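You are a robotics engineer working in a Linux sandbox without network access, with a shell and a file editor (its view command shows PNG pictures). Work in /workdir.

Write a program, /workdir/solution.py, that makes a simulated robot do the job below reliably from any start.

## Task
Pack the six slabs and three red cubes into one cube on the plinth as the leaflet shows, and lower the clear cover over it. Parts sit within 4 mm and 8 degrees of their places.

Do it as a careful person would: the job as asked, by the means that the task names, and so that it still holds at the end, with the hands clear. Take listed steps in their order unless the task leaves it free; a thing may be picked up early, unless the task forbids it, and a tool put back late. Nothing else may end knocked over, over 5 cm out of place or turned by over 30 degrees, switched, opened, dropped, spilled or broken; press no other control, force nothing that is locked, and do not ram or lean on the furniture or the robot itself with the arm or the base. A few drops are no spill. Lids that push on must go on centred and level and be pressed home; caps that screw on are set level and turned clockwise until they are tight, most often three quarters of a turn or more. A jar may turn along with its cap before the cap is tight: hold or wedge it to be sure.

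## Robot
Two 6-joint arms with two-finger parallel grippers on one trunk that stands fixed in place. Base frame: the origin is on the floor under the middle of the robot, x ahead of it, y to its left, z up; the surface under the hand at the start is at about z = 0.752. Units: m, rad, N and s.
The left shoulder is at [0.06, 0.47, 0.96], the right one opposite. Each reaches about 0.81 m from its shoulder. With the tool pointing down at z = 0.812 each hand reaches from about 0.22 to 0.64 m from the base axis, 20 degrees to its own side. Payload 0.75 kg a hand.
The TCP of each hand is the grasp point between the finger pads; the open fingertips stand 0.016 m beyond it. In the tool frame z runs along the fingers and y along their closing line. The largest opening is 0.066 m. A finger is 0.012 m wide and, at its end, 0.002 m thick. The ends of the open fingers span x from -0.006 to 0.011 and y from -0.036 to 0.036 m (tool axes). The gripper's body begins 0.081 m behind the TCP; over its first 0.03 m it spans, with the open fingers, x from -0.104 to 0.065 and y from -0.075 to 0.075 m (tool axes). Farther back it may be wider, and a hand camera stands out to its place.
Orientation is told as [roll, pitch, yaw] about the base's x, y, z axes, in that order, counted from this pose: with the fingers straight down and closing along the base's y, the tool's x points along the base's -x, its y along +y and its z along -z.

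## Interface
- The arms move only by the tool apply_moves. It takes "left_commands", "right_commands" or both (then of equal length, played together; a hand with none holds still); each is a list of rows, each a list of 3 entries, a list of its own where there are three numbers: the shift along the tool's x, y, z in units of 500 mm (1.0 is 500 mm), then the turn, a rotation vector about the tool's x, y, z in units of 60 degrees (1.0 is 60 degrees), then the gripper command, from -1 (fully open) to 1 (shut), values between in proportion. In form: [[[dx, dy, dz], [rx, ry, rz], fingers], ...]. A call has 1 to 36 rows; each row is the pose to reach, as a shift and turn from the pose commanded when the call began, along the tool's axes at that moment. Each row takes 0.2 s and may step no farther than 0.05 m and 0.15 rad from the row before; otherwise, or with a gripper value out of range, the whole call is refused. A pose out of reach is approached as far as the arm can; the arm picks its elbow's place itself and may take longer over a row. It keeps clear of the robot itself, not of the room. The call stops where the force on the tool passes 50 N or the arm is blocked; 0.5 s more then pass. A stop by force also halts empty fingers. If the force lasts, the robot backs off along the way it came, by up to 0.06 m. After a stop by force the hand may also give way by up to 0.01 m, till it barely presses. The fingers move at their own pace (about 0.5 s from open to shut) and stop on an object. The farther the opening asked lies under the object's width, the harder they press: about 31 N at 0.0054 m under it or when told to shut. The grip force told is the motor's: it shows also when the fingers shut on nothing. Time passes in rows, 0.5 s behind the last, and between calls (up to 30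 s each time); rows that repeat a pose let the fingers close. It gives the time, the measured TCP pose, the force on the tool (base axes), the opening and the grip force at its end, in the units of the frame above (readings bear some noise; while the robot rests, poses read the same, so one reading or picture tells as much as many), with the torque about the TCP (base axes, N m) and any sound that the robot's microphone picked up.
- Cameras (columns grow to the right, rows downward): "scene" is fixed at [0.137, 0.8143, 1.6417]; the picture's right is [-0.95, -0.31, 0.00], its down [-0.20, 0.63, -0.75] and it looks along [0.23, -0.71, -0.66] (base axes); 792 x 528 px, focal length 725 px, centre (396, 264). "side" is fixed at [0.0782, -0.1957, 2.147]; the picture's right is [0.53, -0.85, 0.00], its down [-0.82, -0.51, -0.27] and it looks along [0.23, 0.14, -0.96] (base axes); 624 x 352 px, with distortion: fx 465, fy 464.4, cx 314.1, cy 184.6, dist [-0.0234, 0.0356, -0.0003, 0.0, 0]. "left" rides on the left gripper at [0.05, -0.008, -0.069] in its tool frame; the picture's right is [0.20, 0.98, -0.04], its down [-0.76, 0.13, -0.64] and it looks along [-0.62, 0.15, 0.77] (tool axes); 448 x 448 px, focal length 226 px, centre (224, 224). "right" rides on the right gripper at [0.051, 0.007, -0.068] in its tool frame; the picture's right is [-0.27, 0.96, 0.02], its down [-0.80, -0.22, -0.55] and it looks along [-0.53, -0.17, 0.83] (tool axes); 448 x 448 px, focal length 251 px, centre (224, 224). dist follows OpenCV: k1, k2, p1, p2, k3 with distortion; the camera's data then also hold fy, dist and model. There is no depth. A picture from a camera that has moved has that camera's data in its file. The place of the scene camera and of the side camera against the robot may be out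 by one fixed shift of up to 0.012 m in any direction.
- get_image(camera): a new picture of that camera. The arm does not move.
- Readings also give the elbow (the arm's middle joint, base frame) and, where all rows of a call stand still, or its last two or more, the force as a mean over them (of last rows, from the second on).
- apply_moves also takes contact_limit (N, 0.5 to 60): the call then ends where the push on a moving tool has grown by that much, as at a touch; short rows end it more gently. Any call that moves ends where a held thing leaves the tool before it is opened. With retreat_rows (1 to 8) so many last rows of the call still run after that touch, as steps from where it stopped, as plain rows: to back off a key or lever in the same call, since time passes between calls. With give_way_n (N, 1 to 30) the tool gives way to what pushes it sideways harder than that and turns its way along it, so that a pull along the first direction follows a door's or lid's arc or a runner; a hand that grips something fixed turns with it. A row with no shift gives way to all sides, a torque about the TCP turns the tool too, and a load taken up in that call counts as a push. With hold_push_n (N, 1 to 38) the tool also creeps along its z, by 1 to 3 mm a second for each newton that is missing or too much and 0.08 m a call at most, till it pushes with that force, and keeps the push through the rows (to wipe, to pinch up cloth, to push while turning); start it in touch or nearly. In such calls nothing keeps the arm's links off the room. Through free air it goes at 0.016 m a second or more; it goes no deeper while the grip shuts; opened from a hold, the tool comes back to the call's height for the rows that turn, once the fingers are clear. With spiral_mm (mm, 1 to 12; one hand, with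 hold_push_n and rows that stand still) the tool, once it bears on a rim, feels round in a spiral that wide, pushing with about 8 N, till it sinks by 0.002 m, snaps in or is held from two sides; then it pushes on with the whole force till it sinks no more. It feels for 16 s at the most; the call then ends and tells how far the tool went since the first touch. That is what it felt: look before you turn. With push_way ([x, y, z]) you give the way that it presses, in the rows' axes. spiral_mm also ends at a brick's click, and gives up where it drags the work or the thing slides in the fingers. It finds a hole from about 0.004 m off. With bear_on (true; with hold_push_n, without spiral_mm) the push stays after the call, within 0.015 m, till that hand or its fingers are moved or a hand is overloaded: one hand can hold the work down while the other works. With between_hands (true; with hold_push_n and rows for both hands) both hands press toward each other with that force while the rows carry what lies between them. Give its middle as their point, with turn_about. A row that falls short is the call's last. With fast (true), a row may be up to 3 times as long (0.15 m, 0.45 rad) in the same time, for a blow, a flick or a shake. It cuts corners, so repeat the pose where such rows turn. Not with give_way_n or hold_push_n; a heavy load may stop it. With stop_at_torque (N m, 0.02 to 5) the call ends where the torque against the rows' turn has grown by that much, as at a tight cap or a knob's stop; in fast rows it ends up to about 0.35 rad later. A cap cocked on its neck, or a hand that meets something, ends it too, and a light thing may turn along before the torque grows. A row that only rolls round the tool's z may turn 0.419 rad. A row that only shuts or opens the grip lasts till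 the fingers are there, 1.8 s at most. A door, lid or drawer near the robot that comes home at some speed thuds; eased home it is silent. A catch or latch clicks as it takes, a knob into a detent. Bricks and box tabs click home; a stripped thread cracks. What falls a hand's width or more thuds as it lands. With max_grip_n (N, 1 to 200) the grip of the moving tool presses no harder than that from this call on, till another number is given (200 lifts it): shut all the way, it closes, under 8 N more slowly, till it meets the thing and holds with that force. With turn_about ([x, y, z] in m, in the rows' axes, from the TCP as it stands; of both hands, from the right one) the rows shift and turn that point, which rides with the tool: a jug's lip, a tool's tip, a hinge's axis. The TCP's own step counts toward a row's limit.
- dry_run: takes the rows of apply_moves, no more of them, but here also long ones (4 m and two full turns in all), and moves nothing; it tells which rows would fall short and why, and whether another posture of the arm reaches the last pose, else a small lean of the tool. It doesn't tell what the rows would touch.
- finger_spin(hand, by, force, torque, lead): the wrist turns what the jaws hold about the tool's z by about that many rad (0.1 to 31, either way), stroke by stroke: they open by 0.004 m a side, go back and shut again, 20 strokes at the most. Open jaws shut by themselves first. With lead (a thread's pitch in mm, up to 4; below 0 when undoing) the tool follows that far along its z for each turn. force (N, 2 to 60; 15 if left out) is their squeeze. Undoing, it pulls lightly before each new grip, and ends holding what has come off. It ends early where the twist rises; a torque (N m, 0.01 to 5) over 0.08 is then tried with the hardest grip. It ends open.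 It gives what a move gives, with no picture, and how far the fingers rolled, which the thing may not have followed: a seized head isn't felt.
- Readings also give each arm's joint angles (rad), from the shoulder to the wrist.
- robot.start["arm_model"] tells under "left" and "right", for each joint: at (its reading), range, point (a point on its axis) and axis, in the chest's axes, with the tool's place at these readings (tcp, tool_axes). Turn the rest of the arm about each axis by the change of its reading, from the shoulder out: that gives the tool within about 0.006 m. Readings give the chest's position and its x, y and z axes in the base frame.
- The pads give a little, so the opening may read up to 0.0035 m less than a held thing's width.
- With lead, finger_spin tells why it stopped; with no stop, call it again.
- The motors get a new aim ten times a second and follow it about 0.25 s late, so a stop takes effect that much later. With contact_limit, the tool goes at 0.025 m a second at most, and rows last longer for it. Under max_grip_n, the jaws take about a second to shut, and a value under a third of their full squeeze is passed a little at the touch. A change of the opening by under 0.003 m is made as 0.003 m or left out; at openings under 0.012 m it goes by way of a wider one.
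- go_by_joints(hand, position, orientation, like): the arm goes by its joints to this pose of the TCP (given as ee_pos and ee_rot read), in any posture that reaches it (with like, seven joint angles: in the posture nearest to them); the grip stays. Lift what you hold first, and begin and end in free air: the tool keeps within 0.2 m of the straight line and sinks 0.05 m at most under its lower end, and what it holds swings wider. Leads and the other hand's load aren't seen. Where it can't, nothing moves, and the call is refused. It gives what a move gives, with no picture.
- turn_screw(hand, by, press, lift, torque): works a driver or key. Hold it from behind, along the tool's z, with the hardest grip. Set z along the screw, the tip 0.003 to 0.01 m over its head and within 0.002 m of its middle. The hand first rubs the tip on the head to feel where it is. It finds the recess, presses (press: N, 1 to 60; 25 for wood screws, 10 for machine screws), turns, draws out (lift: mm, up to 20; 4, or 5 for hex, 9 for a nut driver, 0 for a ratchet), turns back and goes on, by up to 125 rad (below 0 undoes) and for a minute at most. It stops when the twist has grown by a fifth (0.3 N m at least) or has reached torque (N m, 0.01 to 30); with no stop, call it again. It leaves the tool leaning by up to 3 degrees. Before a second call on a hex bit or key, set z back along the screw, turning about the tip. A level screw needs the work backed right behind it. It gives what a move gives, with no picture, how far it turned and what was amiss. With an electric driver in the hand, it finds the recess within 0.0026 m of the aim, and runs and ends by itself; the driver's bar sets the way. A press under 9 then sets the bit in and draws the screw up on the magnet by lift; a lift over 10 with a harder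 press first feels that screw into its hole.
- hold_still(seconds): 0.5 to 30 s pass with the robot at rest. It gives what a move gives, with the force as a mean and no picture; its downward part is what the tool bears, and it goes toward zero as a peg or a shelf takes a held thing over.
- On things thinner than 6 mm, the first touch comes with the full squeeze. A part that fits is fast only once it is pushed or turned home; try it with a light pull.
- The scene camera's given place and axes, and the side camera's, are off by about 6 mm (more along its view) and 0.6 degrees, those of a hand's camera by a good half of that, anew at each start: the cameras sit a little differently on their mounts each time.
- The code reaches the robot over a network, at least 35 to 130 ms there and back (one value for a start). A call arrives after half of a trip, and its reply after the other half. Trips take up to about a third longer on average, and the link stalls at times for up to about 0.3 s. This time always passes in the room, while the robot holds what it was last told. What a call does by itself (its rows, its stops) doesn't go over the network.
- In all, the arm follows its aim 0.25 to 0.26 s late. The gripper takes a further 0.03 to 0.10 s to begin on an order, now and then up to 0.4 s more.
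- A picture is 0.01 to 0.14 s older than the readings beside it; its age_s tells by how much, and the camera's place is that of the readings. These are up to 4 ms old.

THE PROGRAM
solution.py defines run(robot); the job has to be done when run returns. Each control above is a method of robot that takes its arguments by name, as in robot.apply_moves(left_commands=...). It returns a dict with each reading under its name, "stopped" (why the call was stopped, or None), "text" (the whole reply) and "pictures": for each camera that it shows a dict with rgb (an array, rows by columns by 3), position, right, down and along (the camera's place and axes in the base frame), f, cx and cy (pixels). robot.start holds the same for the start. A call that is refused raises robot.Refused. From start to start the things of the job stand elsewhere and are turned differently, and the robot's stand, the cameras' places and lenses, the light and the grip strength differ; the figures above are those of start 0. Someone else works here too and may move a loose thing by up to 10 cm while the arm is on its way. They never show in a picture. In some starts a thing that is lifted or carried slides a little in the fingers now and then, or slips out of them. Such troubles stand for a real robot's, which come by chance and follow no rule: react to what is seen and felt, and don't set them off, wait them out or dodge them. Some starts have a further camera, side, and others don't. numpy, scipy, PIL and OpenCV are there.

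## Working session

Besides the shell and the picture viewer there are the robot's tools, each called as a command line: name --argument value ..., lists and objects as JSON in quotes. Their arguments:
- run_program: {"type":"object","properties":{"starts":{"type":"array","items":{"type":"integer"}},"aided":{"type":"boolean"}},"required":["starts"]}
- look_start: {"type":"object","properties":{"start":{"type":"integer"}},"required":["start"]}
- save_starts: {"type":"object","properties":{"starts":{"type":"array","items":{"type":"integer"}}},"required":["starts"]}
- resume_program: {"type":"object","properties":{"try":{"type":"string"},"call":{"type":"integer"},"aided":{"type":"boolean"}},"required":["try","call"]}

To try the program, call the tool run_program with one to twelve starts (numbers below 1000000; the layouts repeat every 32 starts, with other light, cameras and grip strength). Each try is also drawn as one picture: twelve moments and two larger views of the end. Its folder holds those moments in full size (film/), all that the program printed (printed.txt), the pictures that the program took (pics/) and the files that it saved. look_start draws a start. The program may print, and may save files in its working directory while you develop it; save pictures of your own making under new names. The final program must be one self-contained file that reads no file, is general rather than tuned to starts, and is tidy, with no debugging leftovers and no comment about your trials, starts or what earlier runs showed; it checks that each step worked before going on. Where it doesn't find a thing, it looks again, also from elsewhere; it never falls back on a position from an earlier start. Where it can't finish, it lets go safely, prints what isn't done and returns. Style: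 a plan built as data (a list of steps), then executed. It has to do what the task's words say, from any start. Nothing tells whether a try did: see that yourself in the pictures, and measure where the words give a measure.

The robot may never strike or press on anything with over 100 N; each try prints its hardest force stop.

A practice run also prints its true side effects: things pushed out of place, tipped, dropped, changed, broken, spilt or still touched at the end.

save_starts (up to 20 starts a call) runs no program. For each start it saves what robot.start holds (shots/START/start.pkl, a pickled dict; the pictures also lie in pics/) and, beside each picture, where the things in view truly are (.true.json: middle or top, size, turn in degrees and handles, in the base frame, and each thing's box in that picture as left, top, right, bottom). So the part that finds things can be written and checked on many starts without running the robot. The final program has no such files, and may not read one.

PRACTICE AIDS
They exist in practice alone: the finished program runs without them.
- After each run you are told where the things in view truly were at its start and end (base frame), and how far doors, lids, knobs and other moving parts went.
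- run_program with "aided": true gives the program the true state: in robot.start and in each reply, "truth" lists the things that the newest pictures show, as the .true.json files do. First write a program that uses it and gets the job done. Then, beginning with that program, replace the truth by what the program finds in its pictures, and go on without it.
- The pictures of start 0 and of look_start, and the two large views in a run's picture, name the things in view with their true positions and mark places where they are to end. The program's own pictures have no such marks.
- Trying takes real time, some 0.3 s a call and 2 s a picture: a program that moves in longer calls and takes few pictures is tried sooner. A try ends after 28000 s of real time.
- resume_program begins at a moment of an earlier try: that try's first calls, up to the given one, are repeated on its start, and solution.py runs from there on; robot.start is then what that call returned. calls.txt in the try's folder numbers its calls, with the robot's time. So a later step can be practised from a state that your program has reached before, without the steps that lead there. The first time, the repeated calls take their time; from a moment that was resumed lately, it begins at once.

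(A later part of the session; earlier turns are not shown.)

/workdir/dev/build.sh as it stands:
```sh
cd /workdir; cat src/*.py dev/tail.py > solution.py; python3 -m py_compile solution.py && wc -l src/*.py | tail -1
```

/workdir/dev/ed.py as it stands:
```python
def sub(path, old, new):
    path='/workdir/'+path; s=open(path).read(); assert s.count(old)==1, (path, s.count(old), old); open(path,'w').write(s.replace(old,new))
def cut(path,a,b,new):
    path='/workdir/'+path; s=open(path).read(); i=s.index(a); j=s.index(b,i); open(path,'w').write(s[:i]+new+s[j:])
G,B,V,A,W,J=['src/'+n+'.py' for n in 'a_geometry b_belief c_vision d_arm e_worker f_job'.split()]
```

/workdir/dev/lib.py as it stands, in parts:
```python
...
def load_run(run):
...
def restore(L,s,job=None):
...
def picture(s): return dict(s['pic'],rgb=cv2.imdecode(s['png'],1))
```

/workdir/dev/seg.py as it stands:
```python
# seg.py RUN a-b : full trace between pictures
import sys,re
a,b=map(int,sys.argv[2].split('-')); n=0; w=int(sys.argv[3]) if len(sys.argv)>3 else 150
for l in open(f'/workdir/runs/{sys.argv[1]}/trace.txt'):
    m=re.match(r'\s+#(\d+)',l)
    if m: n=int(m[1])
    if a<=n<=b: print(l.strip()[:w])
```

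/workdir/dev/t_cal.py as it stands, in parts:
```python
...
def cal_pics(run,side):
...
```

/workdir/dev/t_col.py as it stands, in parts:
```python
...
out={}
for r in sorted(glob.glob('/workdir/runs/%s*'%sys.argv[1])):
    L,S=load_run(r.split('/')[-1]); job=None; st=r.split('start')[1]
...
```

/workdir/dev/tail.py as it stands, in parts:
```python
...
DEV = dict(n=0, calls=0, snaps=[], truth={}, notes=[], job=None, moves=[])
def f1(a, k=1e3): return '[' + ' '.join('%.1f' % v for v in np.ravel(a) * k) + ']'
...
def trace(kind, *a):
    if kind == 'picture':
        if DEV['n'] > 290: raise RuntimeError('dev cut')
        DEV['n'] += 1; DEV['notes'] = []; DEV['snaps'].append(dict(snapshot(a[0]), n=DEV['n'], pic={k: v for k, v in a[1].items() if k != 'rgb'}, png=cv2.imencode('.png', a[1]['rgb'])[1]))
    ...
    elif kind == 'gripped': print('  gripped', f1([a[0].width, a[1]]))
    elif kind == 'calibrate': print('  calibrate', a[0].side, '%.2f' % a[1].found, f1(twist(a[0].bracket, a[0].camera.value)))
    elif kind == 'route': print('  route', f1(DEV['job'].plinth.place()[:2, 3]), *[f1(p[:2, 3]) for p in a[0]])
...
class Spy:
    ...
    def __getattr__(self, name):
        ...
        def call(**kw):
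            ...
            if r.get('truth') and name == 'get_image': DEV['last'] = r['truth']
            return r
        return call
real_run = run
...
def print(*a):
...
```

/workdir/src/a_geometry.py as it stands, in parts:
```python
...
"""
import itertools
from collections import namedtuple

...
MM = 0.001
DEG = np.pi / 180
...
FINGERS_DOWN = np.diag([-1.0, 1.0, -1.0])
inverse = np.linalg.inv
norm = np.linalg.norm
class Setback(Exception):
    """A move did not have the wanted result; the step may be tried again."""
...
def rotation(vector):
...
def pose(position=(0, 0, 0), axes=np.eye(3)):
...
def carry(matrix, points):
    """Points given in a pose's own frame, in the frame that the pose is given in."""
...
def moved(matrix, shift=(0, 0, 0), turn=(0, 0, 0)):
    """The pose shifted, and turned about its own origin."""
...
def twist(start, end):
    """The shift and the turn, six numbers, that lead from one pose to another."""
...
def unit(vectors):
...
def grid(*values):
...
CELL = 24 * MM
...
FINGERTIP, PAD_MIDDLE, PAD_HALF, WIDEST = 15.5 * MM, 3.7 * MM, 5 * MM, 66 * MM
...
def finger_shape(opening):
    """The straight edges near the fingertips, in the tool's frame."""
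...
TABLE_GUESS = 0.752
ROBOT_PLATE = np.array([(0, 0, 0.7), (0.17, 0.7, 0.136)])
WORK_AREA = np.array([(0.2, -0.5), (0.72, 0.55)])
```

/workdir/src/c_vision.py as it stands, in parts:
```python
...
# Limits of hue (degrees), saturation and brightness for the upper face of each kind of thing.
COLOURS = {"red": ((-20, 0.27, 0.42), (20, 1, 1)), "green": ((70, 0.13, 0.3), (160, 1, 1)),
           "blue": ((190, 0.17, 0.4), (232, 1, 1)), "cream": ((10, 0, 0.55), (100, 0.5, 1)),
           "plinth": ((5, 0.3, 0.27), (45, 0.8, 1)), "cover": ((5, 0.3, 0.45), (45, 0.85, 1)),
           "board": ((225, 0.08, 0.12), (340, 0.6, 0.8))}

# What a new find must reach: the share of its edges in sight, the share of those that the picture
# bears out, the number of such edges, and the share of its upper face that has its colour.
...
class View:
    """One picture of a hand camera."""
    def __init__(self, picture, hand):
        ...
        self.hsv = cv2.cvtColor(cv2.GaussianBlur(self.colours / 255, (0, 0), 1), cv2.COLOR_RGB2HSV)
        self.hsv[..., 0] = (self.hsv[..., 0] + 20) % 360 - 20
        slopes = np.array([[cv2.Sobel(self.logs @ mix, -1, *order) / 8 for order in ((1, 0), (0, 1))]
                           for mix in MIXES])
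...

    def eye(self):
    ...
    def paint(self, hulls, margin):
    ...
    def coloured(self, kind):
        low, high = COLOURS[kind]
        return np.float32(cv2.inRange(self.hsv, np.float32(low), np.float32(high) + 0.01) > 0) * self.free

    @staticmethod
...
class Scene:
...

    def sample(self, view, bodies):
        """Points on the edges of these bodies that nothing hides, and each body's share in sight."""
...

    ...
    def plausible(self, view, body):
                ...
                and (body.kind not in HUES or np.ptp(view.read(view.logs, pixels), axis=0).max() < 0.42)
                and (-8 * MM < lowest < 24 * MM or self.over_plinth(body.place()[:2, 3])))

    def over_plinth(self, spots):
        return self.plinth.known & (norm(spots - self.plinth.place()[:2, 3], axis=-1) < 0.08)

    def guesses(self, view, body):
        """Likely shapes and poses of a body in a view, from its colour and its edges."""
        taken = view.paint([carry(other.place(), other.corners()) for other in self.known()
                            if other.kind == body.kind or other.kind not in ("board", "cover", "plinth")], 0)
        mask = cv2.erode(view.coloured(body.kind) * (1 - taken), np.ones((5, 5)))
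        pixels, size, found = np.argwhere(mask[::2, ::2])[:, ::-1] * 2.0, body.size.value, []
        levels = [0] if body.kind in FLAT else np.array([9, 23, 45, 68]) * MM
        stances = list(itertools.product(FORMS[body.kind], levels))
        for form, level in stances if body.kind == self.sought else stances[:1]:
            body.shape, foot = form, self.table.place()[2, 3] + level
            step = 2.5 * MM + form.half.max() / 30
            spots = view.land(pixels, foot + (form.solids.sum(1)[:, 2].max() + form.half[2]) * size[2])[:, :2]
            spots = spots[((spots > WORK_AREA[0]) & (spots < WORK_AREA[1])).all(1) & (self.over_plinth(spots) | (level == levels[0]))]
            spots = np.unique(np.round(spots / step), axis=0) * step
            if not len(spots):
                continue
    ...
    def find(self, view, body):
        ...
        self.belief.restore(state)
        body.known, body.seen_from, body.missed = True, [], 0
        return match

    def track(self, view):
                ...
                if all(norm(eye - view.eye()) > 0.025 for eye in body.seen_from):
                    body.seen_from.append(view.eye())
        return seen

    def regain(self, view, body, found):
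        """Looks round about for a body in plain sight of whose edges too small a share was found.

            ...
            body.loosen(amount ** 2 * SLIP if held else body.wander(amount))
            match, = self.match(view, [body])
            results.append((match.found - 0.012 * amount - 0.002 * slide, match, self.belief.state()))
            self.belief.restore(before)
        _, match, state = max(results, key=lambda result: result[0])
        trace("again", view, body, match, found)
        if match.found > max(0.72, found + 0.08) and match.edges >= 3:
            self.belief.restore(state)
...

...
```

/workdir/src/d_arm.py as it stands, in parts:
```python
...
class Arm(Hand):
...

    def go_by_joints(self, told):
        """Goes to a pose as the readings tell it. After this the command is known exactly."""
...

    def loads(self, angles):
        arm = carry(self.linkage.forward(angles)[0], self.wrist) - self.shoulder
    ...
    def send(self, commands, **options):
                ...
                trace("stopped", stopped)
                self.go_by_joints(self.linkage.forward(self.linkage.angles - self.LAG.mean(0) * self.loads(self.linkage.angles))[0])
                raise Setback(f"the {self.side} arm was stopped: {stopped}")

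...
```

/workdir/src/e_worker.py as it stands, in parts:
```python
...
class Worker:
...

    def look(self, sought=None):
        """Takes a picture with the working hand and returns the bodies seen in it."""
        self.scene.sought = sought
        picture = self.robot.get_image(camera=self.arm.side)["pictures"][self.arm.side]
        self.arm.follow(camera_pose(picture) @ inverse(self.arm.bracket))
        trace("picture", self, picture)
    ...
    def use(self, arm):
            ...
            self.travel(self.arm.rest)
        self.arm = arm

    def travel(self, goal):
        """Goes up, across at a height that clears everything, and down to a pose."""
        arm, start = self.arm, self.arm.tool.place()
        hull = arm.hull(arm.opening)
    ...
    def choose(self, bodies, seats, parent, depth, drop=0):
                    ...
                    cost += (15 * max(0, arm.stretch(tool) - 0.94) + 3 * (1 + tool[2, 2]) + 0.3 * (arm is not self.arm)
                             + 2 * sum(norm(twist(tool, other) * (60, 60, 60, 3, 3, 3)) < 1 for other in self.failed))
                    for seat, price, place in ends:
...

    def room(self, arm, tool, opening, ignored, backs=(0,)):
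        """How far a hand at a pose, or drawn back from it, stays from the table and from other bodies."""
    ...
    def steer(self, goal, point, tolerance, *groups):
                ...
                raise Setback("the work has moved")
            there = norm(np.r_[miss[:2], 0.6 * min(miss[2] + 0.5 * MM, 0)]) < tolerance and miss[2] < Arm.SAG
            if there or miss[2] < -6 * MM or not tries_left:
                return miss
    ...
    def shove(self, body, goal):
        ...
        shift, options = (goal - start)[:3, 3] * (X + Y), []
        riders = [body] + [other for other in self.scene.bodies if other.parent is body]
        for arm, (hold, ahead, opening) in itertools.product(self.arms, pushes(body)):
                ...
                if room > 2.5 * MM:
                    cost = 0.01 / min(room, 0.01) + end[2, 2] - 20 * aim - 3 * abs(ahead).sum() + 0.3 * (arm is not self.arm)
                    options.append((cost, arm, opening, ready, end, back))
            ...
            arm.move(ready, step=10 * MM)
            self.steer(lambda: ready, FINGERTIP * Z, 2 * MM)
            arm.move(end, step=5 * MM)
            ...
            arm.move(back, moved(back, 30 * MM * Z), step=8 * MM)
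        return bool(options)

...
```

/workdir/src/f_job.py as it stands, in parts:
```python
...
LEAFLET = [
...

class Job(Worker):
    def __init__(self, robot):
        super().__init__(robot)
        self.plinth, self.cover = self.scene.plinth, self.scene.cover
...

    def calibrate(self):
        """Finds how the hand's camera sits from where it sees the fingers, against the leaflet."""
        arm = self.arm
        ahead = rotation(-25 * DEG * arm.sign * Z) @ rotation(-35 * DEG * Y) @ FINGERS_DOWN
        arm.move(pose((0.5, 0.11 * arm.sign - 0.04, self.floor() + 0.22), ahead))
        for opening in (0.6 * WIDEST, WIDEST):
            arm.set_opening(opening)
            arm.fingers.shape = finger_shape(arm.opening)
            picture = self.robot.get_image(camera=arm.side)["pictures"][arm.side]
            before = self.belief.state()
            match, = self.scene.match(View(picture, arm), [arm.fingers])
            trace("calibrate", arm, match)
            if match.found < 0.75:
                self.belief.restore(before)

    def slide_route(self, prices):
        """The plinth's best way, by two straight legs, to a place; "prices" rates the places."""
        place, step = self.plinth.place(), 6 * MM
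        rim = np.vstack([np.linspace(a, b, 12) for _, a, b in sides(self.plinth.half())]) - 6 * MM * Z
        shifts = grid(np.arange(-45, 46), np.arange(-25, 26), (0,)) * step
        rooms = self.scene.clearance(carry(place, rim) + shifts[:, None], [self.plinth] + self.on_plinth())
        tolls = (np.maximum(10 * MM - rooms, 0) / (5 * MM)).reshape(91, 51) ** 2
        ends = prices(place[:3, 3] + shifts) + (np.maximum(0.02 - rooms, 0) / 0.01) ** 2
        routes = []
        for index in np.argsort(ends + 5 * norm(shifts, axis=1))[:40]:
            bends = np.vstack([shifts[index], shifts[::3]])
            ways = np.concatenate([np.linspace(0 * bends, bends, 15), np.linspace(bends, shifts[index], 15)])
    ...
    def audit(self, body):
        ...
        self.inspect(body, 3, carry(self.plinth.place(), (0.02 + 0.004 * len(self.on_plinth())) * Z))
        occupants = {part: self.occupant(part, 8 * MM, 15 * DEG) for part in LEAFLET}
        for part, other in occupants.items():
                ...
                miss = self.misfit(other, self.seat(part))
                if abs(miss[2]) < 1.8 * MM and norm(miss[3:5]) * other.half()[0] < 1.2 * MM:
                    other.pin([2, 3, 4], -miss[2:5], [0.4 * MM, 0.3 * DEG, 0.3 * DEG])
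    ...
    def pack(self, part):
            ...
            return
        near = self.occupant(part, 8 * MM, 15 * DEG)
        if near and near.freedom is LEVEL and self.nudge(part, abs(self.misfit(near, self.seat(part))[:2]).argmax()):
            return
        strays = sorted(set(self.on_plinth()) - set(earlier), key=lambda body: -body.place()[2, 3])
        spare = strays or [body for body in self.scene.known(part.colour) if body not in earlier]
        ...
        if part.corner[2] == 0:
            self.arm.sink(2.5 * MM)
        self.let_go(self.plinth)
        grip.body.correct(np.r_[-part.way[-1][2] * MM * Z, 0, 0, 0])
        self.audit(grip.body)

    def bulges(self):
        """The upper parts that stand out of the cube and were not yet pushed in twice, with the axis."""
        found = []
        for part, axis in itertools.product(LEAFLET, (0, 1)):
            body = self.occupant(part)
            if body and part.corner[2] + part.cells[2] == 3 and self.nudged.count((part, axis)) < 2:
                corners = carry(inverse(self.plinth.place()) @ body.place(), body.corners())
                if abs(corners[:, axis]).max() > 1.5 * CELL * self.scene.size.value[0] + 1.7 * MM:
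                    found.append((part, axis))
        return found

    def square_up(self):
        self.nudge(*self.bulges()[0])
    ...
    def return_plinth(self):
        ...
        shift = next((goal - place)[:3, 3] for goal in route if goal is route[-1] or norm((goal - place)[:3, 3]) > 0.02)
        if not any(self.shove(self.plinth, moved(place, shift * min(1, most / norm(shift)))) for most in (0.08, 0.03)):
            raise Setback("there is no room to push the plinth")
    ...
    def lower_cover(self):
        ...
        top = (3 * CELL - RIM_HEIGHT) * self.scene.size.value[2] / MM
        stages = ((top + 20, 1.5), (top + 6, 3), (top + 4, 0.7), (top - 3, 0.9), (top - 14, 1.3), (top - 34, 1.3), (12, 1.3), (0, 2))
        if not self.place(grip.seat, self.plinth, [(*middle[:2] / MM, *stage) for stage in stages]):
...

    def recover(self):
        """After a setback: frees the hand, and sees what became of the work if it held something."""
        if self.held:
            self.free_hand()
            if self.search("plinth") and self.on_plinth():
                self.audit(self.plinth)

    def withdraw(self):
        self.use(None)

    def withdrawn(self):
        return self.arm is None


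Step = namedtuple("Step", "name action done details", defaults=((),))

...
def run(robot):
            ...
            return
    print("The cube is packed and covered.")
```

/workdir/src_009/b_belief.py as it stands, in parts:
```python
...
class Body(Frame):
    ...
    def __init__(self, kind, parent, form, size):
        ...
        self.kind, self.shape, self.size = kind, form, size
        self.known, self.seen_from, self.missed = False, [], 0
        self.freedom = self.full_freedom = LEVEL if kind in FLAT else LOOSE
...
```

```bash
cd /workdir/dev && cat > t_false.py <<'E'
from lib import *
# which other things pass the shape test for a kind when the colours are wide open
kind=sys.argv[2]
COLOURS['red']=((-20,.2,.35),(50,1,1)); COLOURS['cream']=((-20,0,.5),(120,.6,1))
for r in sorted(glob.glob('/workdir/runs/%s*'%sys.argv[1])):
    L,S=load_run(r.split('/')[-1]); job=None; st=r.split('start')[1]; T=[];F=[]
    for n in range(2,13):
        job=restore(L,S[n+1],job); job.arm=job.arms[S[n]['arm']=='right']; p=picture(S[n]); job.arm.linkage.angles=S[n]['arms'][S[n]['arm']=='right'][0]; job.arm.follow(camera_pose(p)@inverse(job.arm.bracket)); v=View(p,job.arm)
        sc=job.scene; sc.sought=kind
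        truth=[b.place()[:3,3] for b in restore(L,S[16]).scene.known(kind)]
        bs=[b for b in sc.bodies if b.kind==kind]
        for b in bs:
            if b.known:
                px,=sc.top_pixels(v,b,b.place()[None],5); d=v.eye()-b.place()[:3,3]
                if v.read(v.free,px).min()>.99 and norm(d)<.35: T.append(np.median(v.read(v.colours,px),0))
        v.free=v.free*(1-v.paint([c+grid((-1,1),(-1,1),(-.6,.6))*bs[0].half()[0]*1.3 for c in truth],0))
        b=bs[0]; b.known=False
        if sc.find(v,b):
            px,=sc.top_pixels(v,b,b.place()[None],5); F.append((n,b.place()[:3,3],np.median(v.read(v.colours,px),0),np.median(v.read(v.hsv,px),0)))
    T=np.array(T); print(st,'true G/R %.2f-%.2f B/R %.2f-%.2f'%((T[:,1]/T[:,0]).min(),(T[:,1]/T[:,0]).max(),(T[:,2]/T[:,0]).min(),(T[:,2]/T[:,0]).max()),' '.join('#%d(%.0f %.0f %.0f) %.2f %.2f h%.0f'%(n,*p*1e3,c[1]/c[0],c[2]/c[0],h[0]) for n,p,c,h in F[:4]),len(F),flush=True)
E
(OPENBLAS_NUM_THREADS=1 python3 t_false.py 010 red > ../tmp/f1.txt 2>&1 &  OPENBLAS_NUM_THREADS=1 python3 t_false.py 010 cream > ../tmp/f2.txt 2>&1; wait); cat ../tmp/f1.txt ../tmp/f2.txt
```

```text
0 true G/R 0.42-0.58 B/R 0.30-0.49  0
1 true G/R 0.33-0.53 B/R 0.24-0.50 #4(439 322 770) 0.57 0.34 h20 1
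0 true G/R 0.95-1.04 B/R 0.73-0.89  0
1 true G/R 0.88-1.00 B/R 0.63-0.90  0
10 true G/R 0.96-1.06 B/R 0.69-0.95  0
11 true G/R 0.81-1.00 B/R 0.65-0.85  0bash:  5024 Killed                     OPENBLAS_NUM_THREADS=1 python3 t_false.py 010 cream > ../tmp/f2.txt 2>&1
```

```bash
cd /workdir/dev && sed -i 's/        sc=job.scene; sc.sought=kind/        TR.clear(); sc=job.scene; sc.sought=kind/' t_false.py && (OPENBLAS_NUM_THREADS=1 python3 t_false.py 010 red > ../tmp/f1.txt 2>&1 &  OPENBLAS_NUM_THREADS=1 python3 t_false.py 010 cream > ../tmp/f2.txt 2>&1; wait); cat ../tmp/f1.txt ../tmp/f2.txt
```

```text
0 true G/R 0.42-0.58 B/R 0.30-0.49  0
1 true G/R 0.33-0.53 B/R 0.24-0.50 #4(439 322 770) 0.57 0.34 h20 1
10 true G/R 0.33-0.52 B/R 0.17-0.41 #3(519 319 769) 0.55 0.27 h23 1
11 true G/R 0.26-0.52 B/R 0.34-0.57  0
12 true G/R 0.30-0.61 B/R 0.14-0.52 #3(526 289 768) 0.56 0.23 h26 #4(532 288 769) 0.63 0.36 h25 #5(540 299 762) 0.59 0.27 h26 3
3 true G/R 0.38-0.62 B/R 0.27-0.50  0
4 true G/R 0.33-0.53 B/R 0.24-0.44 #3(559 377 766) 0.61 0.30 h26 1
5 true G/R 0.36-0.68 B/R 0.22-0.58 #5(424 272 762) 0.64 0.36 h27 1
6 true G/R 0.43-0.63 B/R 0.30-0.59  0
7 true G/R 0.35-0.55 B/R 0.24-0.50  0
8 true G/R 0.42-0.47 B/R 0.14-0.23 #3(472 464 757) 0.75 0.32 h38 #4(560 266 762) 0.83 0.52 h38 2
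9 true G/R 0.36-0.67 B/R 0.31-0.64 #5(457 307 775) 0.65 0.44 h22 1
0 true G/R 0.95-1.04 B/R 0.73-0.89  0
1 true G/R 0.88-1.00 B/R 0.63-0.90  0
10 true G/R 0.96-1.06 B/R 0.69-0.95  0
11 true G/R 0.81-1.00 B/R 0.65-0.85  0
12 true G/R 0.90-0.98 B/R 0.60-0.76  0
3 true G/R 0.85-0.93 B/R 0.64-0.83  0
4 true G/R 0.85-0.96 B/R 0.59-0.72  0
5 true G/R 0.98-1.00 B/R 0.73-0.85  0
6 true G/R 0.94-1.00 B/R 0.65-0.84  0
7 true G/R 0.89-0.99 B/R 0.73-0.94  0
8 true G/R 0.84-1.00 B/R 0.60-0.89  0
9 true G/R 0.93-1.00 B/R 0.74-0.93  0
```

```bash
cd /workdir/dev && cat > t_wb.py <<'E'
from t_cal import *
def hsv(c): 
    h=cv2.cvtColor(np.float32(c).reshape(1,-1,3)/255,cv2.COLOR_RGB2HSV)[0]; h[:,0]=(h[:,0]+20)%360-20; return h
FP={'1':[(.57,.34)],'10':[(.55,.27)],'12':[(.56,.23),(.63,.36)],'4':[(.61,.3)],'5':[(.64,.36)],'8':[(.75,.32)],'9':[(.65,.44)]}
for r in sorted(glob.glob('/workdir/runs/%s*'%sys.argv[1])):
    run=r.split('/')[-1]; L,S=load_run(run); job=None; st=r.split('start')[1]; C={}
    for n in list(range(2,22))+list(range(22,150,8)):
        job=restore(L,S[n+1],job); side=S[n]['arm']; job.arm=job.arms[side=='right']; p=picture(S[n]); job.arm.linkage.angles=S[n]['arms'][side=='right'][0]; job.arm.follow(camera_pose(p)@inverse(job.arm.bracket)); v=View(p,job.arm)
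        sc=job.scene
        for b in sc.known('red','plinth'):
            px,=sc.top_pixels(v,b,b.place()[None],5); d=v.eye()-b.place()[:3,3]
            if v.read(v.free,px).min()>.99 and norm(d)<.35 and unit(d)[2]>.55 and b.parent is sc.table and sc.sample(v,[b])[1][0]>.85 and (n<22 or b.kind=='red'): C.setdefault((side,b.kind),[]).append(np.median(v.read(v.colours,px),0))
    for side in('left','right'):
        im=cal_pics(run,side)[0]['rgb'][130:230,130:320].reshape(-1,3).astype(float); w=np.median(im[im.sum(1)>=np.percentile(im.sum(1),50)],0); g=w.mean()/w
        f=lambda h:'%3.0f %3.0f %3.0f'%tuple(np.percentile(h[:,0],[0,50,100]))
        print(st.rjust(2),side[0],w.astype(int),*['| %s %s > %s'%(k[:2],f(hsv(C[side,k])),f(hsv(C[side,k]*g))) for k in('plinth','red') if (side,k) in C],*['FP %.0f'%hsv(np.array([1,*c])*150*g)[0,0] for c in FP.get(st,[]) if side=='left'])
E
OPENBLAS_NUM_THREADS=1 python3 t_wb.py 010
```

```text
 0 l [224 238 215] | pl  30  30  30 >  22  22  22 | re  10  10  14 >   5   7   9
 0 r [189 191 179] | pl  22  24  25 >  16  21  22 | re   6   6   7 >   4   4   5
 1 l [214 193 192] | pl  20  20  20 >  24  24  24 | re   3   7   9 >   4   8  10 FP 24
 1 r [179 170 157] | pl  24  25  27 >  24  25  27 | re  10  11  11 >   9  10  10
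10 l [245 223 207] | pl  25  25  25 >  27  27  27 | re  11  12  13 >  10  13  14 FP 25
10 r [196 212 185] | pl  37  38  38 >  28  29  31 | re  21  21  22 >  18  18  18
11 l [228 204 194] | pl   9   9  11 >   7   9  11 | re  -7  -6  -4 > -13  -9  -7
11 r [224 193 176]
12 l [245 222 213] | re  10  11  12 >  10  12  13 FP 29 FP 29
12 r [251 242 213] | pl  27  27  29 >  25  25  27 | re  12  13  14 >  11  12  13
 3 l [211 217 195] | re   8  10  15 >   3   6   9
 3 r [182 161 144] | pl  21  21  21 >  21  21  21 | re   7   8  10 >   6   6   7
 4 l [209 213 185] | pl  26  27  27 >  21  21  22 | re   8   9   9 >   2   5   6 FP 24
 4 r [174 161 142] | pl  22  22  23 >  21  21  21 | re   7   7   7 >   5   5   5
 5 l [235 229 207] | pl  24  25  27 >  22  23  24 | re  10  11  14 >   4   8  10 FP 25
 5 r [203 190 174] | pl  24  24  25 >  24  25  25 | re  10  11  11 >  10  10  10
 6 l [214 207 208] | pl  20  23  24 >  22  25  26 | re   7  11  12 >   8  12  13
 6 r [158 160 150] | pl  30  33  36 >  26  30  33
 7 l [233 214 200] | pl  20  20  20 >  20  20  20 | re   6   8  10 >   3   7   9
 7 r [208 189 183] | pl  16  18  19 >  18  20  22 | re   7   7   7 >   7   7   7
 8 l [197 194 168] | re  19  20  24 >  18  19  20 FP 37
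 8 r [206 181 167] | pl  24  25  25 >  28  29  29 | re  15  16  16 >  17  17  18
 9 l [205 187 174] | re   4   4   7 >  -4   2   5 FP 24
 9 r [173 172 168] | pl  20  25  27 >  19  24  27 | re   9  10  11 >   9  10  10
```

```bash
cd /workdir && for a in "0 188-216" "9 222-246"; do set -- $a; python3 dev/seg.py 010_start$1 $2 | grep miss | sed 's/miss //; s/ held.*//' | tr '\n' ';'; echo; python3 dev/tr.py 010_start$1 $2 58 | sed 's/ pl.*//; s/ cr.*//; s/ bl([^)]*)//' | tr '\n' ';'; echo; done
```

```text
[-0.6 1.0 0.5] [0.0 0.2 -0.3];[1.3 0.7 7.2] [0.6 -0.5 -0.2];[1.4 0.4 2.7] [0.1 -0.2 -0.1];[0.9 0.8 3.4] [0.2 -0.2 -0.1];[0.8 0.8 1.4] [0.2 -0.2 -0.2];[0.8 0.9 1.4] [0.2 -0.2 -0.2];[0.8 0.9 1.5] [0.1 -0.2 -0.2];[-1.0 0.9 1.4] [0.1 0.3 -0.1];[-0.8 0.4 1.3] [0.1 0.3 -0.1];[-0.6 -0.6 1.3] [-0.0 0.4 -0.2];[-0.6 -0.6 -5.8] [-0.1 0.4 -0.2];[-0.2 -0.5 -4.3] [-0.1 0.4 -0.4];[1.3 1.0 0.1] [0.4 -0.1 -0.4];[1.3 1.0 0.2] [0.4 -0.1 -0.4];[0.3 0.4 -0.1] [0.3 0.0 -0.4];[1.1 1.3 3.6] [0.4 -0.4 -0.0];[0.8 1.5 6.4] [0.4 -0.5 0.2];[0.5 0.9 1.5] [-0.0 -0.2 0.2];[1.2 0.5 2.8] [0.1 -0.4 -0.2];[0.8 0.1 3.0] [-0.0 -0.2 -0.2];[1.4 1.3 2.9] [0.5 -0.2 -0.1];[1.1 1.0 5.1] [0.4 -0.0 0.0];[0.5 1.2 6.0] [0.4 0.2 -0.0];[1.5 1.4 6.2] [0.8 -0.0 -0.1];[1.2 1.3 1.2] [0.6 -0.0 -0.2];[-0.0 0.5 -0.5] [0.4 0.3 -0.2];[0.7 0.7 -0.6] [0.1 -0.0 -0.2];
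188;189 co(462 -10 927 y-7 t1);190 co(459 -12 911 y-8 t0);191 co(459 -12 916 y-8 t0);192 co(459 -12 901 y-8 t0);193 co(459 -12 901 y-8 t0);194 co(459 -12 901 y-8 t0);195 co(459 -12 901 y-8 t0);196 co(461 -12 901 y-8 t1);197 co(460 -12 901 y-8 t1);198 co(460 -10 901 y-8 t1);199 co(460 -10 901 y-8 t1);200 co(460 -11 899 y-7 t1);201 co(459 -12 895 y-7 t0);202 co(459 -12 895 y-7 t0);203 co(459 -11 895 y-7 t0);204 co(459 -12 880 y-8 t0);205 co(459 -12 878 y-8 t0);206 co(459 -12 883 y-8 t0);207 co(458 -12 861 y-8 t0);208 co(459 -11 861 y-8 t0);209 co(458 -12 838 y-8 t0);210 co(458 -12 835 y-8 t0);211 co(458 -12 834 y-8 t0);212 co(457 -13 834 y-8 t0);213 co(457 -13 839 y-8 t0);214 co(458 -12 841 y-8 t1);215 co(458 -13 829 y-8 t0);216 co(458 -13 828 y-8 t0);
[-0.3 -0.2 -1.9] [-0.0 0.0 -0.1];[0.6 1.0 -0.6] [-0.1 -0.0 -0.2];[1.1 1.0 3.0] [0.3 -0.2 -0.1];[1.4 1.4 5.7] [0.4 -0.3 0.0];[0.3 0.7 4.7] [0.2 -0.2 0.3];[-0.7 -0.3 -0.8] [-0.2 0.3 0.3];[0.4 1.0 2.4] [0.1 -0.1 0.0];[0.4 1.0 0.3] [0.1 -0.1 0.0];[0.7 0.7 1.2] [0.0 -0.2 -0.4];[0.6 0.7 1.1] [0.0 -0.2 -0.5];[1.1 1.2 4.3] [0.3 -0.5 -0.5];[1.3 0.2 3.6] [0.2 -0.4 -0.5];[-0.0 -0.8 1.5] [-0.1 -0.1 -0.5];[-0.0 -0.8 -5.6] [-0.1 -0.1 -0.4];[-0.5 -0.6 -5.7] [-0.2 -0.1 -0.5];[-2.2 -0.0 -5.0] [-0.2 0.1 -0.5];[1.3 0.0 0.2] [0.4 -0.5 -0.5];[0.7 -0.0 0.8] [0.2 -0.6 -0.4];[0.2 1.9 4.7] [0.5 -0.1 -0.2];[-0.4 0.8 0.7] [0.1 0.5 -0.1];[0.3 1.0 3.1] [0.4 0.1 -0.2];[-0.0 0.8 1.8] [0.2 0.3 -0.4];[1.0 0.4 -0.5] [-0.0 0.2 -0.2];
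222;223;224;225 co(472 -39 923 y11 t0);226 co(473 -38 910 y10 t0);227 co(473 -38 907 y10 t0);228 co(474 -37 908 y10 t0);229 co(475 -37 913 y10 t0);230 co(474 -38 896 y10 t0);231 co(474 -38 896 y10 t0);232 co(473 -37 895 y11 t0);233 co(473 -37 895 y10 t0);234 co(473 -38 892 y10 t0);235 co(473 -37 892 y11 t0);236 co(474 -36 895 y10 t0);237 co(474 -36 895 y10 t0);238 co(474 -36 895 y10 t0);239 co(476 -37 894 y10 t0);240 co(473 -36 889 y10 t1);241 co(473 -36 888 y10 t1);242 co(473 -38 873 y10 t1);243 co(473 -37 877 y10 t1);244 co(474 -38 856 y11 t0);245 co(474 -38 837 y11 t0);246 co(473 -37 828 y11 t0);
```

```bash
cd /workdir && rm -rf src_010 && cp -r src src_010 && cd dev && cat > e1.py <<'E'
from ed import *
# colours
cut(V,'COLOURS = {','# What a new find','''COLOURS = {"red": ((-25, 0.25, 0.38), (30, 1, 1)), "green": ((62, 0.12, 0.3), (165, 1, 1)),
           "blue": ((185, 0.15, 0.36), (240, 1, 1)), "cream": ((0, 0, 0.55), (105, 0.56, 1)),
           "plinth": ((-3, 0.27, 0.25), (48, 0.8, 1)), "cover": ((-3, 0.24, 0.38), (48, 0.9, 1)),
           "board": ((230, 0.04, 0.12), (372, 0.38, 0.8))}
BROWNER = 9  # by so many degrees of hue a wooden cube differs from a red one, at least

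''')
sub(V,'''        self.hsv[..., 0] = (self.hsv[..., 0] + 20) % 360 - 20
''','')
sub(V,'''        low, high = COLOURS[kind]
        return np.float32(cv2.inRange(self.hsv, np.float32(low), np.float32(high) + 0.01) > 0) * self.free
''','''        low, high = np.float32(COLOURS[kind])
        return ((self.hsv - low) % 360 < high - low + 0.01).all(2) * self.free
''')
sub(V,'''                and (-8 * MM < lowest < 24 * MM or self.over_plinth(body.place()[:2, 3])))
''','''                and (-8 * MM < lowest < 24 * MM or self.over_plinth(body.place()[:2, 3]))
                and (body.kind != "red" or self.hue(view, body) < self.reddest(view.hand) + BROWNER))

    def hue(self, view, body):
        pixels, = self.top_pixels(view, body, body.place()[None], 5)
        return np.median((view.read(view.hsv, pixels.round())[:, 0] + 180) % 360 - 180)

    def reddest(self, hand):
        """The least hue that one of the red cubes has for this hand's camera."""
        return min((np.median(body.hues[hand]) for body in self.known("red") if hand in body.hues), default=np.inf)

    def weed_out(self, view, seen):
        """Forgets a cube that was taken for red but is browner than the others."""
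        cubes = [body for body, match in seen.items() if body.kind == "red" and body.parent is self.table and match.share > 0.9]
        for body in cubes:
            body.hues.setdefault(view.hand, []).append(self.hue(view, body))
        for body in cubes:
            body.known = np.median(body.hues[view.hand]) < self.reddest(view.hand) + BROWNER
            trace("weed", body)
''')
sub(V,'body.known, body.seen_from, body.missed = True, [], 0','body.known, body.seen_from, body.missed, body.hues = True, [], 0, {}')
sub(B,'self.known, self.seen_from, self.missed = False, [], 0','self.known, self.seen_from, self.missed, self.hues = False, [], 0, {}')
sub(V,'''                    body.seen_from.append(view.eye())
        return seen
''','''                    body.seen_from.append(view.eye())
        self.weed_out(view, seen)
        return seen
''')
# regain with riders, held with two edges
sub(V,'''            match, = self.match(view, [body])
            results.append((match.found - 0.012 * amount - 0.002 * slide, match, self.belief.state()))
''','''            matches = self.match(view, [body] + self.riders(body))
            merit = np.mean([matches[0].found] + [match.found for match in matches[1:] if match.share])
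            results.append((merit - 0.012 * amount - 0.002 * slide, matches[0], self.belief.state()))
''')
sub(V,'match.edges >= 3:','match.edges >= 3 - held:')
sub(V,'''    def sample(self, view, bodies):''','''    def riders(self, carrier):
        return [body for body in self.known() if body.parent is carrier]

    def sample(self, view, bodies):''')
sub(G,'ROBOT_PLATE = np.array([(0, 0, 0.7), (0.17, 0.7, 0.136)])','ROBOT_PLATE = np.array([(0, 0, 0.7), (0.175, 0.7, 0.139)])')
# arm
cut(A,'    def go_by_joints(self, told):','    def loads','''    def go_by_joints(self, told, **options):
        """Goes to a pose as the readings tell it. After this the command is known exactly."""
        rolls = Rotation.from_matrix(told[:3, :3] @ FINGERS_DOWN).as_euler("xyz")
        self.take(self.robot.go_by_joints(hand=self.side, position=told[:3, 3].tolist(), orientation=rolls.tolist(), **options))
        self.command = self.linkage.backward(told, self.linkage.angles)

    def settle(self):
        """Commands the present pose anew: a stop, or a row that falls short, shifts the robot's own command."""
        command = self.linkage.angles - self.LAG[self.forward, range(6)] * self.loads(self.linkage.angles)
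        self.go_by_joints(self.linkage.forward(command)[0], like=np.insert(command, 2, 0).tolist())

''')
sub(A,'''                self.go_by_joints(self.linkage.forward(self.linkage.angles - self.LAG.mean(0) * self.loads(self.linkage.angles))[0])
''','''                self.settle()
''')
sub(W,'''        self.arm = arm

    def travel''','''        self.arm = arm
        if arm:
            arm.settle()

    def travel''')
sub(W,'''            there = norm(np.r_[miss[:2], 0.6 * min(miss[2] + 0.5 * MM, 0)]) < tolerance and miss[2] < Arm.SAG
            if there or miss[2] < -6 * MM or not tries_left:''','''            there = norm(np.r_[miss[:2], 0.6 * min(miss[2] + 0.5 * MM, 0)]) < tolerance and -3.2 * MM < miss[2] < Arm.SAG
            if there or miss[2] < -8 * MM or not tries_left:''')
cut(W,'''            self.steer(lambda: ready, FINGERTIP''','        return bool(options)','''            if norm(self.steer(lambda: ready, FINGERTIP * Z, 2 * MM)) > 5 * MM:
                self.failed.append(ready)
                raise Setback("the hand did not get behind it")
            arm.move(end, step=2.5 * MM)
            body.correct(np.r_[shift @ body.ground()[:3, :3], 0, 0, 0])
            body.loosen(body.wander(1 + norm(shift) / 0.02))
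            with contextlib.suppress(Setback):  # the robot may take the parting for a loss of its load
                arm.move(back, step=8 * MM)
            arm.move(back, moved(back, 30 * MM * Z), step=8 * MM)
''')
sub(W,'''                             + 2 * sum(norm(twist(tool, other) * (60, 60, 60, 3, 3, 3)) < 1 for other in self.failed))''','''                             + 2 * self.failures(tool))''')
sub(W,'''    def room(self, arm''','''    def failures(self, tool):
        """How often the hand has lately failed at about this pose."""
        return sum(norm(twist(tool, other) * (60, 60, 60, 3, 3, 3)) < 1 for other in self.failed)

    def room(self, arm''')
sub(W,'''- 3 * abs(ahead).sum() + 0.3 * (arm is not self.arm)''','''- 3 * abs(ahead).sum() + 0.3 * (arm is not self.arm) + 2 * self.failures(ready)''')
sub(W,'riders = [body] + [other for other in self.scene.bodies if other.parent is body]','riders = [body] + self.scene.riders(body)')
sub(G,'import itertools\n','import contextlib\nimport itertools\n')
# job
cut(J,'    def calibrate(self):','    def slide_route','''    def calibrate(self):
        """Finds how the hand's camera sits from where it sees the fingers, against the leaflet.

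        A glint on a finger can mislead, so the fit that suits most of the pictures is kept.
        """
        arm, shots, results = self.arm, [], []
        for yaw, roll, opening in ((22, 0, 0.4), (12, 30, 0.55), (5, 0, 0.7), (12, -30, 0.85), (12, 0, 1)):
            ahead = rotation(-yaw * DEG * arm.sign * Z) @ rotation(-35 * DEG * Y) @ rotation(roll * DEG * Z)
            arm.move(pose((0.52, 0.1 * arm.sign - 0.04, self.floor() + 0.21), ahead @ FINGERS_DOWN))
            arm.set_opening(opening * WIDEST)
            shots.append((finger_shape(arm.opening), View(self.picture(), arm)))
        before = self.belief.state()
        for first in 2 * list(range(len(shots))):
            merit = 0
            for arm.fingers.shape, view in shots[first:] + shots[:first]:
                state = self.belief.state()
                match, = self.scene.match(view, [arm.fingers])
                merit += match.found
                if match.found < 0.82:
                    self.belief.restore(state)
            results.append((merit, self.belief.state()))
            self.belief.restore(before)
        self.belief.restore(max(results, key=lambda result: result[0])[1])
        trace("calibrate", arm, results)

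''')
sub(W,'''        picture = self.robot.get_image(camera=self.arm.side)["pictures"][self.arm.side]
''','''        picture = self.picture()
''')
sub(W,'''    def look(self, sought=None):''','''    def picture(self):
        return self.robot.get_image(camera=self.arm.side)["pictures"][self.arm.side]

    def look(self, sought=None):''')
sub(J,'if abs(miss[2]) < 1.8 * MM and norm(miss[3:5]) * other.half()[0] < 1.2 * MM:','if part.corner[2] or abs(miss[2]) < 1.8 * MM and norm(miss[3:5]) * other.half()[0] < 1.2 * MM:')
sub(J,'''        near = self.occupant(part, 8 * MM, 15 * DEG)
        if near and near.freedom is LEVEL and self.nudge(part, abs(self.misfit(near, self.seat(part))[:2]).argmax()):
            return
''','''        near = self.occupant(part, *NEARLY)
        if near and near.freedom is LEVEL:
            axis = abs(self.misfit(near, self.seat(part))[:2]).argmax()
            if any(self.nudge(*push) for push in self.bulges() + [(part, axis)]):
                return
''')
cut(J,'    def bulges(self):','    def square_up','''    def bulges(self):
        """The upper parts that stand out of the cube, the worst first, each with the axis."""
        found = {}
        for part, axis in itertools.product(LEAFLET, (0, 1)):
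            body = self.occupant(part, *NEARLY)
            if body and part.corner[2] + part.cells[2] == 3:
                corners = carry(inverse(self.plinth.place()) @ body.place(), body.corners())
                allowed = (1.9 + 0.3 * self.nudged.count((part, axis)) ** 3) * MM
                found[part, axis] = abs(corners[:, axis]).max() - 1.5 * CELL * self.scene.size.value[0] - allowed
        return [push for push in sorted(found, key=found.get, reverse=True) if found[push] > 0]

''')
s=open('/workdir/'+J).read().replace('(part, 8 * MM, 15 * DEG)','(part, *NEARLY)').replace('''

class Job(Worker):''','''NEARLY = (11 * MM, 18 * DEG)  # a part no farther than this from its place can be pushed home


class Job(Worker):'''); open('/workdir/'+J,'w').write(s)
cut(J,'        stages = ((top + 20','        self.arm.sink(2.5 * MM)\n        self.let_go(self.plinth)\n        self.audit(self.cover)','''        entry = [(*middle[:2] / MM, top + rise, tolerance) for rise, tolerance in ((21, 2), (8, 3), (4, 0.9), (0, 0.99), (-4, 0.99))]
        way = entry + [(*middle[:2] / MM / 2, top - 22, 1.5), (0, 0, 15, 1.5), (0, 0, 0.5, 1.6)]
        if not any(self.place(grip.seat, self.plinth, way) for _ in range(2)):
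            raise Setback("the cover caught on something")
''')
cut(J,'    def recover(self):','    def withdraw(self)','''    def recover(self):
        """After a setback: frees the hand and sees what became of the work."""
        if self.held:
            self.free_hand()
        if self.drawn and self.search("plinth") and self.on_plinth():
            self.audit(self.plinth)

''')
cut(J,'Step = namedtuple','    print("The cube is packed','''# A step is given up after so many "tries". If it is "vital", the job then ends.
Step = namedtuple("Step", "name action done details tries vital", defaults=((), 7, True))

PLAN = [
    Step("find the things of the job", Job.survey, Job.surveyed, tries=3),
    Step("draw the plinth into reach", Job.draw_plinth, Job.plinth_drawn, vital=False),
    *(Step(f"pack the {part.colour} part at cell {part.corner}", Job.pack, Job.packed, (part,)) for part in LEAFLET),
    Step("square up the cube", Job.square_up, Job.squared, tries=16, vital=False),
    Step("push the plinth back to where it stood", Job.return_plinth, Job.plinth_returned, tries=9, vital=False),
    Step("lower the cover over the cube", Job.lower_cover, Job.covered),
]


def run(robot):
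    """Always works at the first step that is not done, so that what came undone is mended."""
    job, tries, upset = Job(robot), {step: step.tries for step in PLAN}, False

    def undone():
        return [step for step in PLAN if not step.done(job, *step.details)]

    while (step := next((step for step in undone() if tries[step] or step.vital), None)) and tries[step]:
        tries[step] -= 1
        trace("step", job, step)
        try:
            if upset:
                job.recover()
            upset = False
            if not step.done(job, *step.details):
                step.action(job, *step.details)
        except (Setback, robot.Refused) as setback:
            print(f"Setback in '{step.name}': {setback}")
            upset = True
    left = [step.name for step in undone()]
    try:
        job.withdraw()
    except (Setback, robot.Refused):
        left.append("take the hands clear")
    print("Not done: " + "; ".join(left) if left else "The cube is packed and covered.")
''')
s=open('/workdir/'+J).read().replace('''    print("The cube is packed and covered.")\n''',''); open('/workdir/'+J,'w').write(s)
cut(J,'    def withdraw(self):','# A step is given up','''    def withdraw(self):
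        if self.held:
            self.free_hand()
        self.use(None)


''')
sub(J,'for most in (0.08, 0.03))','for most in (0.06, 0.025))')
sub('dev/tail.py',"print('  calibrate', a[0].side, '%.2f' % a[1].found, f1(twist(a[0].bracket, a[0].camera.value)))","print('  calibrate', a[0].side, f1(sorted(r[0] for r in a[1]), 20), f1(twist(a[0].bracket, a[0].camera.value)))\n    elif kind == 'weed': DEV['notes'] += ['WEED'] * (not a[0].known)")
sub('dev/tail.py',"DEV['n'] > 290","DEV['n'] > 330")
sub('dev/tail.py',"            return r\n","            if name != 'get_image' and 'short' in r['text']: print('   SHORT', [l for l in r['text'].split('\\n') if 'short' in l])\n            return r\n")
E
python3 e1.py && cd .. && bash dev/build.sh && tail -50 src/f_job.py | head -20; cat dev/all_survey.sh
```

```text
 1668 total
        """After a setback: frees the hand and sees what became of the work."""
        if self.held:
            self.free_hand()
        if self.drawn and self.search("plinth") and self.on_plinth():
            self.audit(self.plinth)

    def withdraw(self):
        if self.held:
            self.free_hand()
        self.use(None)


# A step is given up after so many "tries". If it is "vital", the job then ends.
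Step = namedtuple("Step", "name action done details tries vital", defaults=((), 7, True))

PLAN = [
    Step("find the things of the job", Job.survey, Job.surveyed, tries=3),
    Step("draw the plinth into reach", Job.draw_plinth, Job.plinth_drawn, vital=False),
    *(Step(f"pack the {part.colour} part at cell {part.corner}", Job.pack, Job.packed, (part,)) for part in LEAFLET),
    Step("square up the cube", Job.square_up, Job.squared, tries=16, vital=False),
cd /workdir; rm -f tmp/fp*.png; export OPENBLAS_NUM_THREADS=1; python3 dev/t_survey.py "[0,1,2,3,4,5]" > tmp/o1 & python3 dev/t_survey.py "[6,7,9,10,11,14]" >tmp/o2; wait; cat tmp/o1 tmp/o2 | grep -oE "^[0-9].*|[a-z]+ MISSING|boa [^|]*" | tr '\n' ' ' | sed -E 's/ ([0-9]+ t [0-9])/\n\1/g'; python3 mont.py tmp/a.png 1 1 tmp/fp*.png
```

```bash
cd /workdir && bash dev/all_survey.sh 2>&1 | cut -c1-200
```

```text
0 t 24 5 6 6 6 7 7 7 8 11 11 11 11 11 11 11 11 k 1.027 true 1.023 boa -5 -2 -2 y0 t0  board MISSING red MISSING
1 t 17 6 8 8 8 9 9 10 10 13 13 13 13 13 13 13 13 k 0.973 true 0.966 boa -1 3 1 y0 t0  boa 1 4 2 y0 t0 
2 t 17 8 8 8 8 9 9 10 10 12 12 12 12 13 13 13 13 k 0.991 true 0.980 boa 4 -1 -2 y-0 t0  boa 4 1 -3 y0 t0 
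3 t 18 4 7 8 8! 8 9 10 10 13 13 13 13 13 13 13 13 k 1.046 true 1.046 boa -3 -2 -2 y-0 t0  boa -4 -0 -2 y0 t0 
4 t 15 8 8 9 9 9 9 11 11 12 12 13 13 13 13 13 13 k 0.978 true 0.971 boa -0 0 0 y0 t0  boa 1 -0 1 y-0 t0 
5 t 17 4 7 8 8 9 9 9 9 13 13 13 13 13 13 13 13 k 0.949 true 0.947 boa 4 0 2 y0 t0  boa 5 -1 2 y-0 t0 
6 t 22 7 8 9 9 9 9 10 10 11 12 12 12 12 12 12 12 k 1.041 true 1.032 boa 2 8 -1 y1 t0  boa 5 7 -0 y0 t0  cover MISSING
7 t 18 6 8 9 9 9 9 10 10 12! 12! 12 12 13! 13! 13 13 k 1.070 true 1.075 blue MISSING boa -12 -15 -4 y-2 t0  boa -5 -6 -3 y-1 t0  green MISSING red MISSING
9 t 18 4 6 8 8 9 9 9 9 13 13 13 13 13 13 13 13 k 0.966 true 0.961 boa 2 -0 -2 y-0 t0  boa 2 1 -2 y0 t0 
10 t 17 5 6 7 8 8 9 10 10 13 13! 13 13 13 13 13 13 k 0.957 true 0.947 boa -2 1 -6 y-0 t0  boa -3 -3 -6 y-1 t0 
11 t 14 6 8 9 9 11 12 12 12 13 13 13 13 13 13 13 13! k 0.966 true 0.966 boa 2 -5 -3 y-0 t0  boa 8 -7 -3 y-0 t0 
14 t 22 7 8 8 8 9 9 10 10 11 12 13 13 13! 13 13 13 k 1.048 true 1.046 boa -5 -6 3 y-1 t0  boa -8 -6 3 y-0 t0  
```

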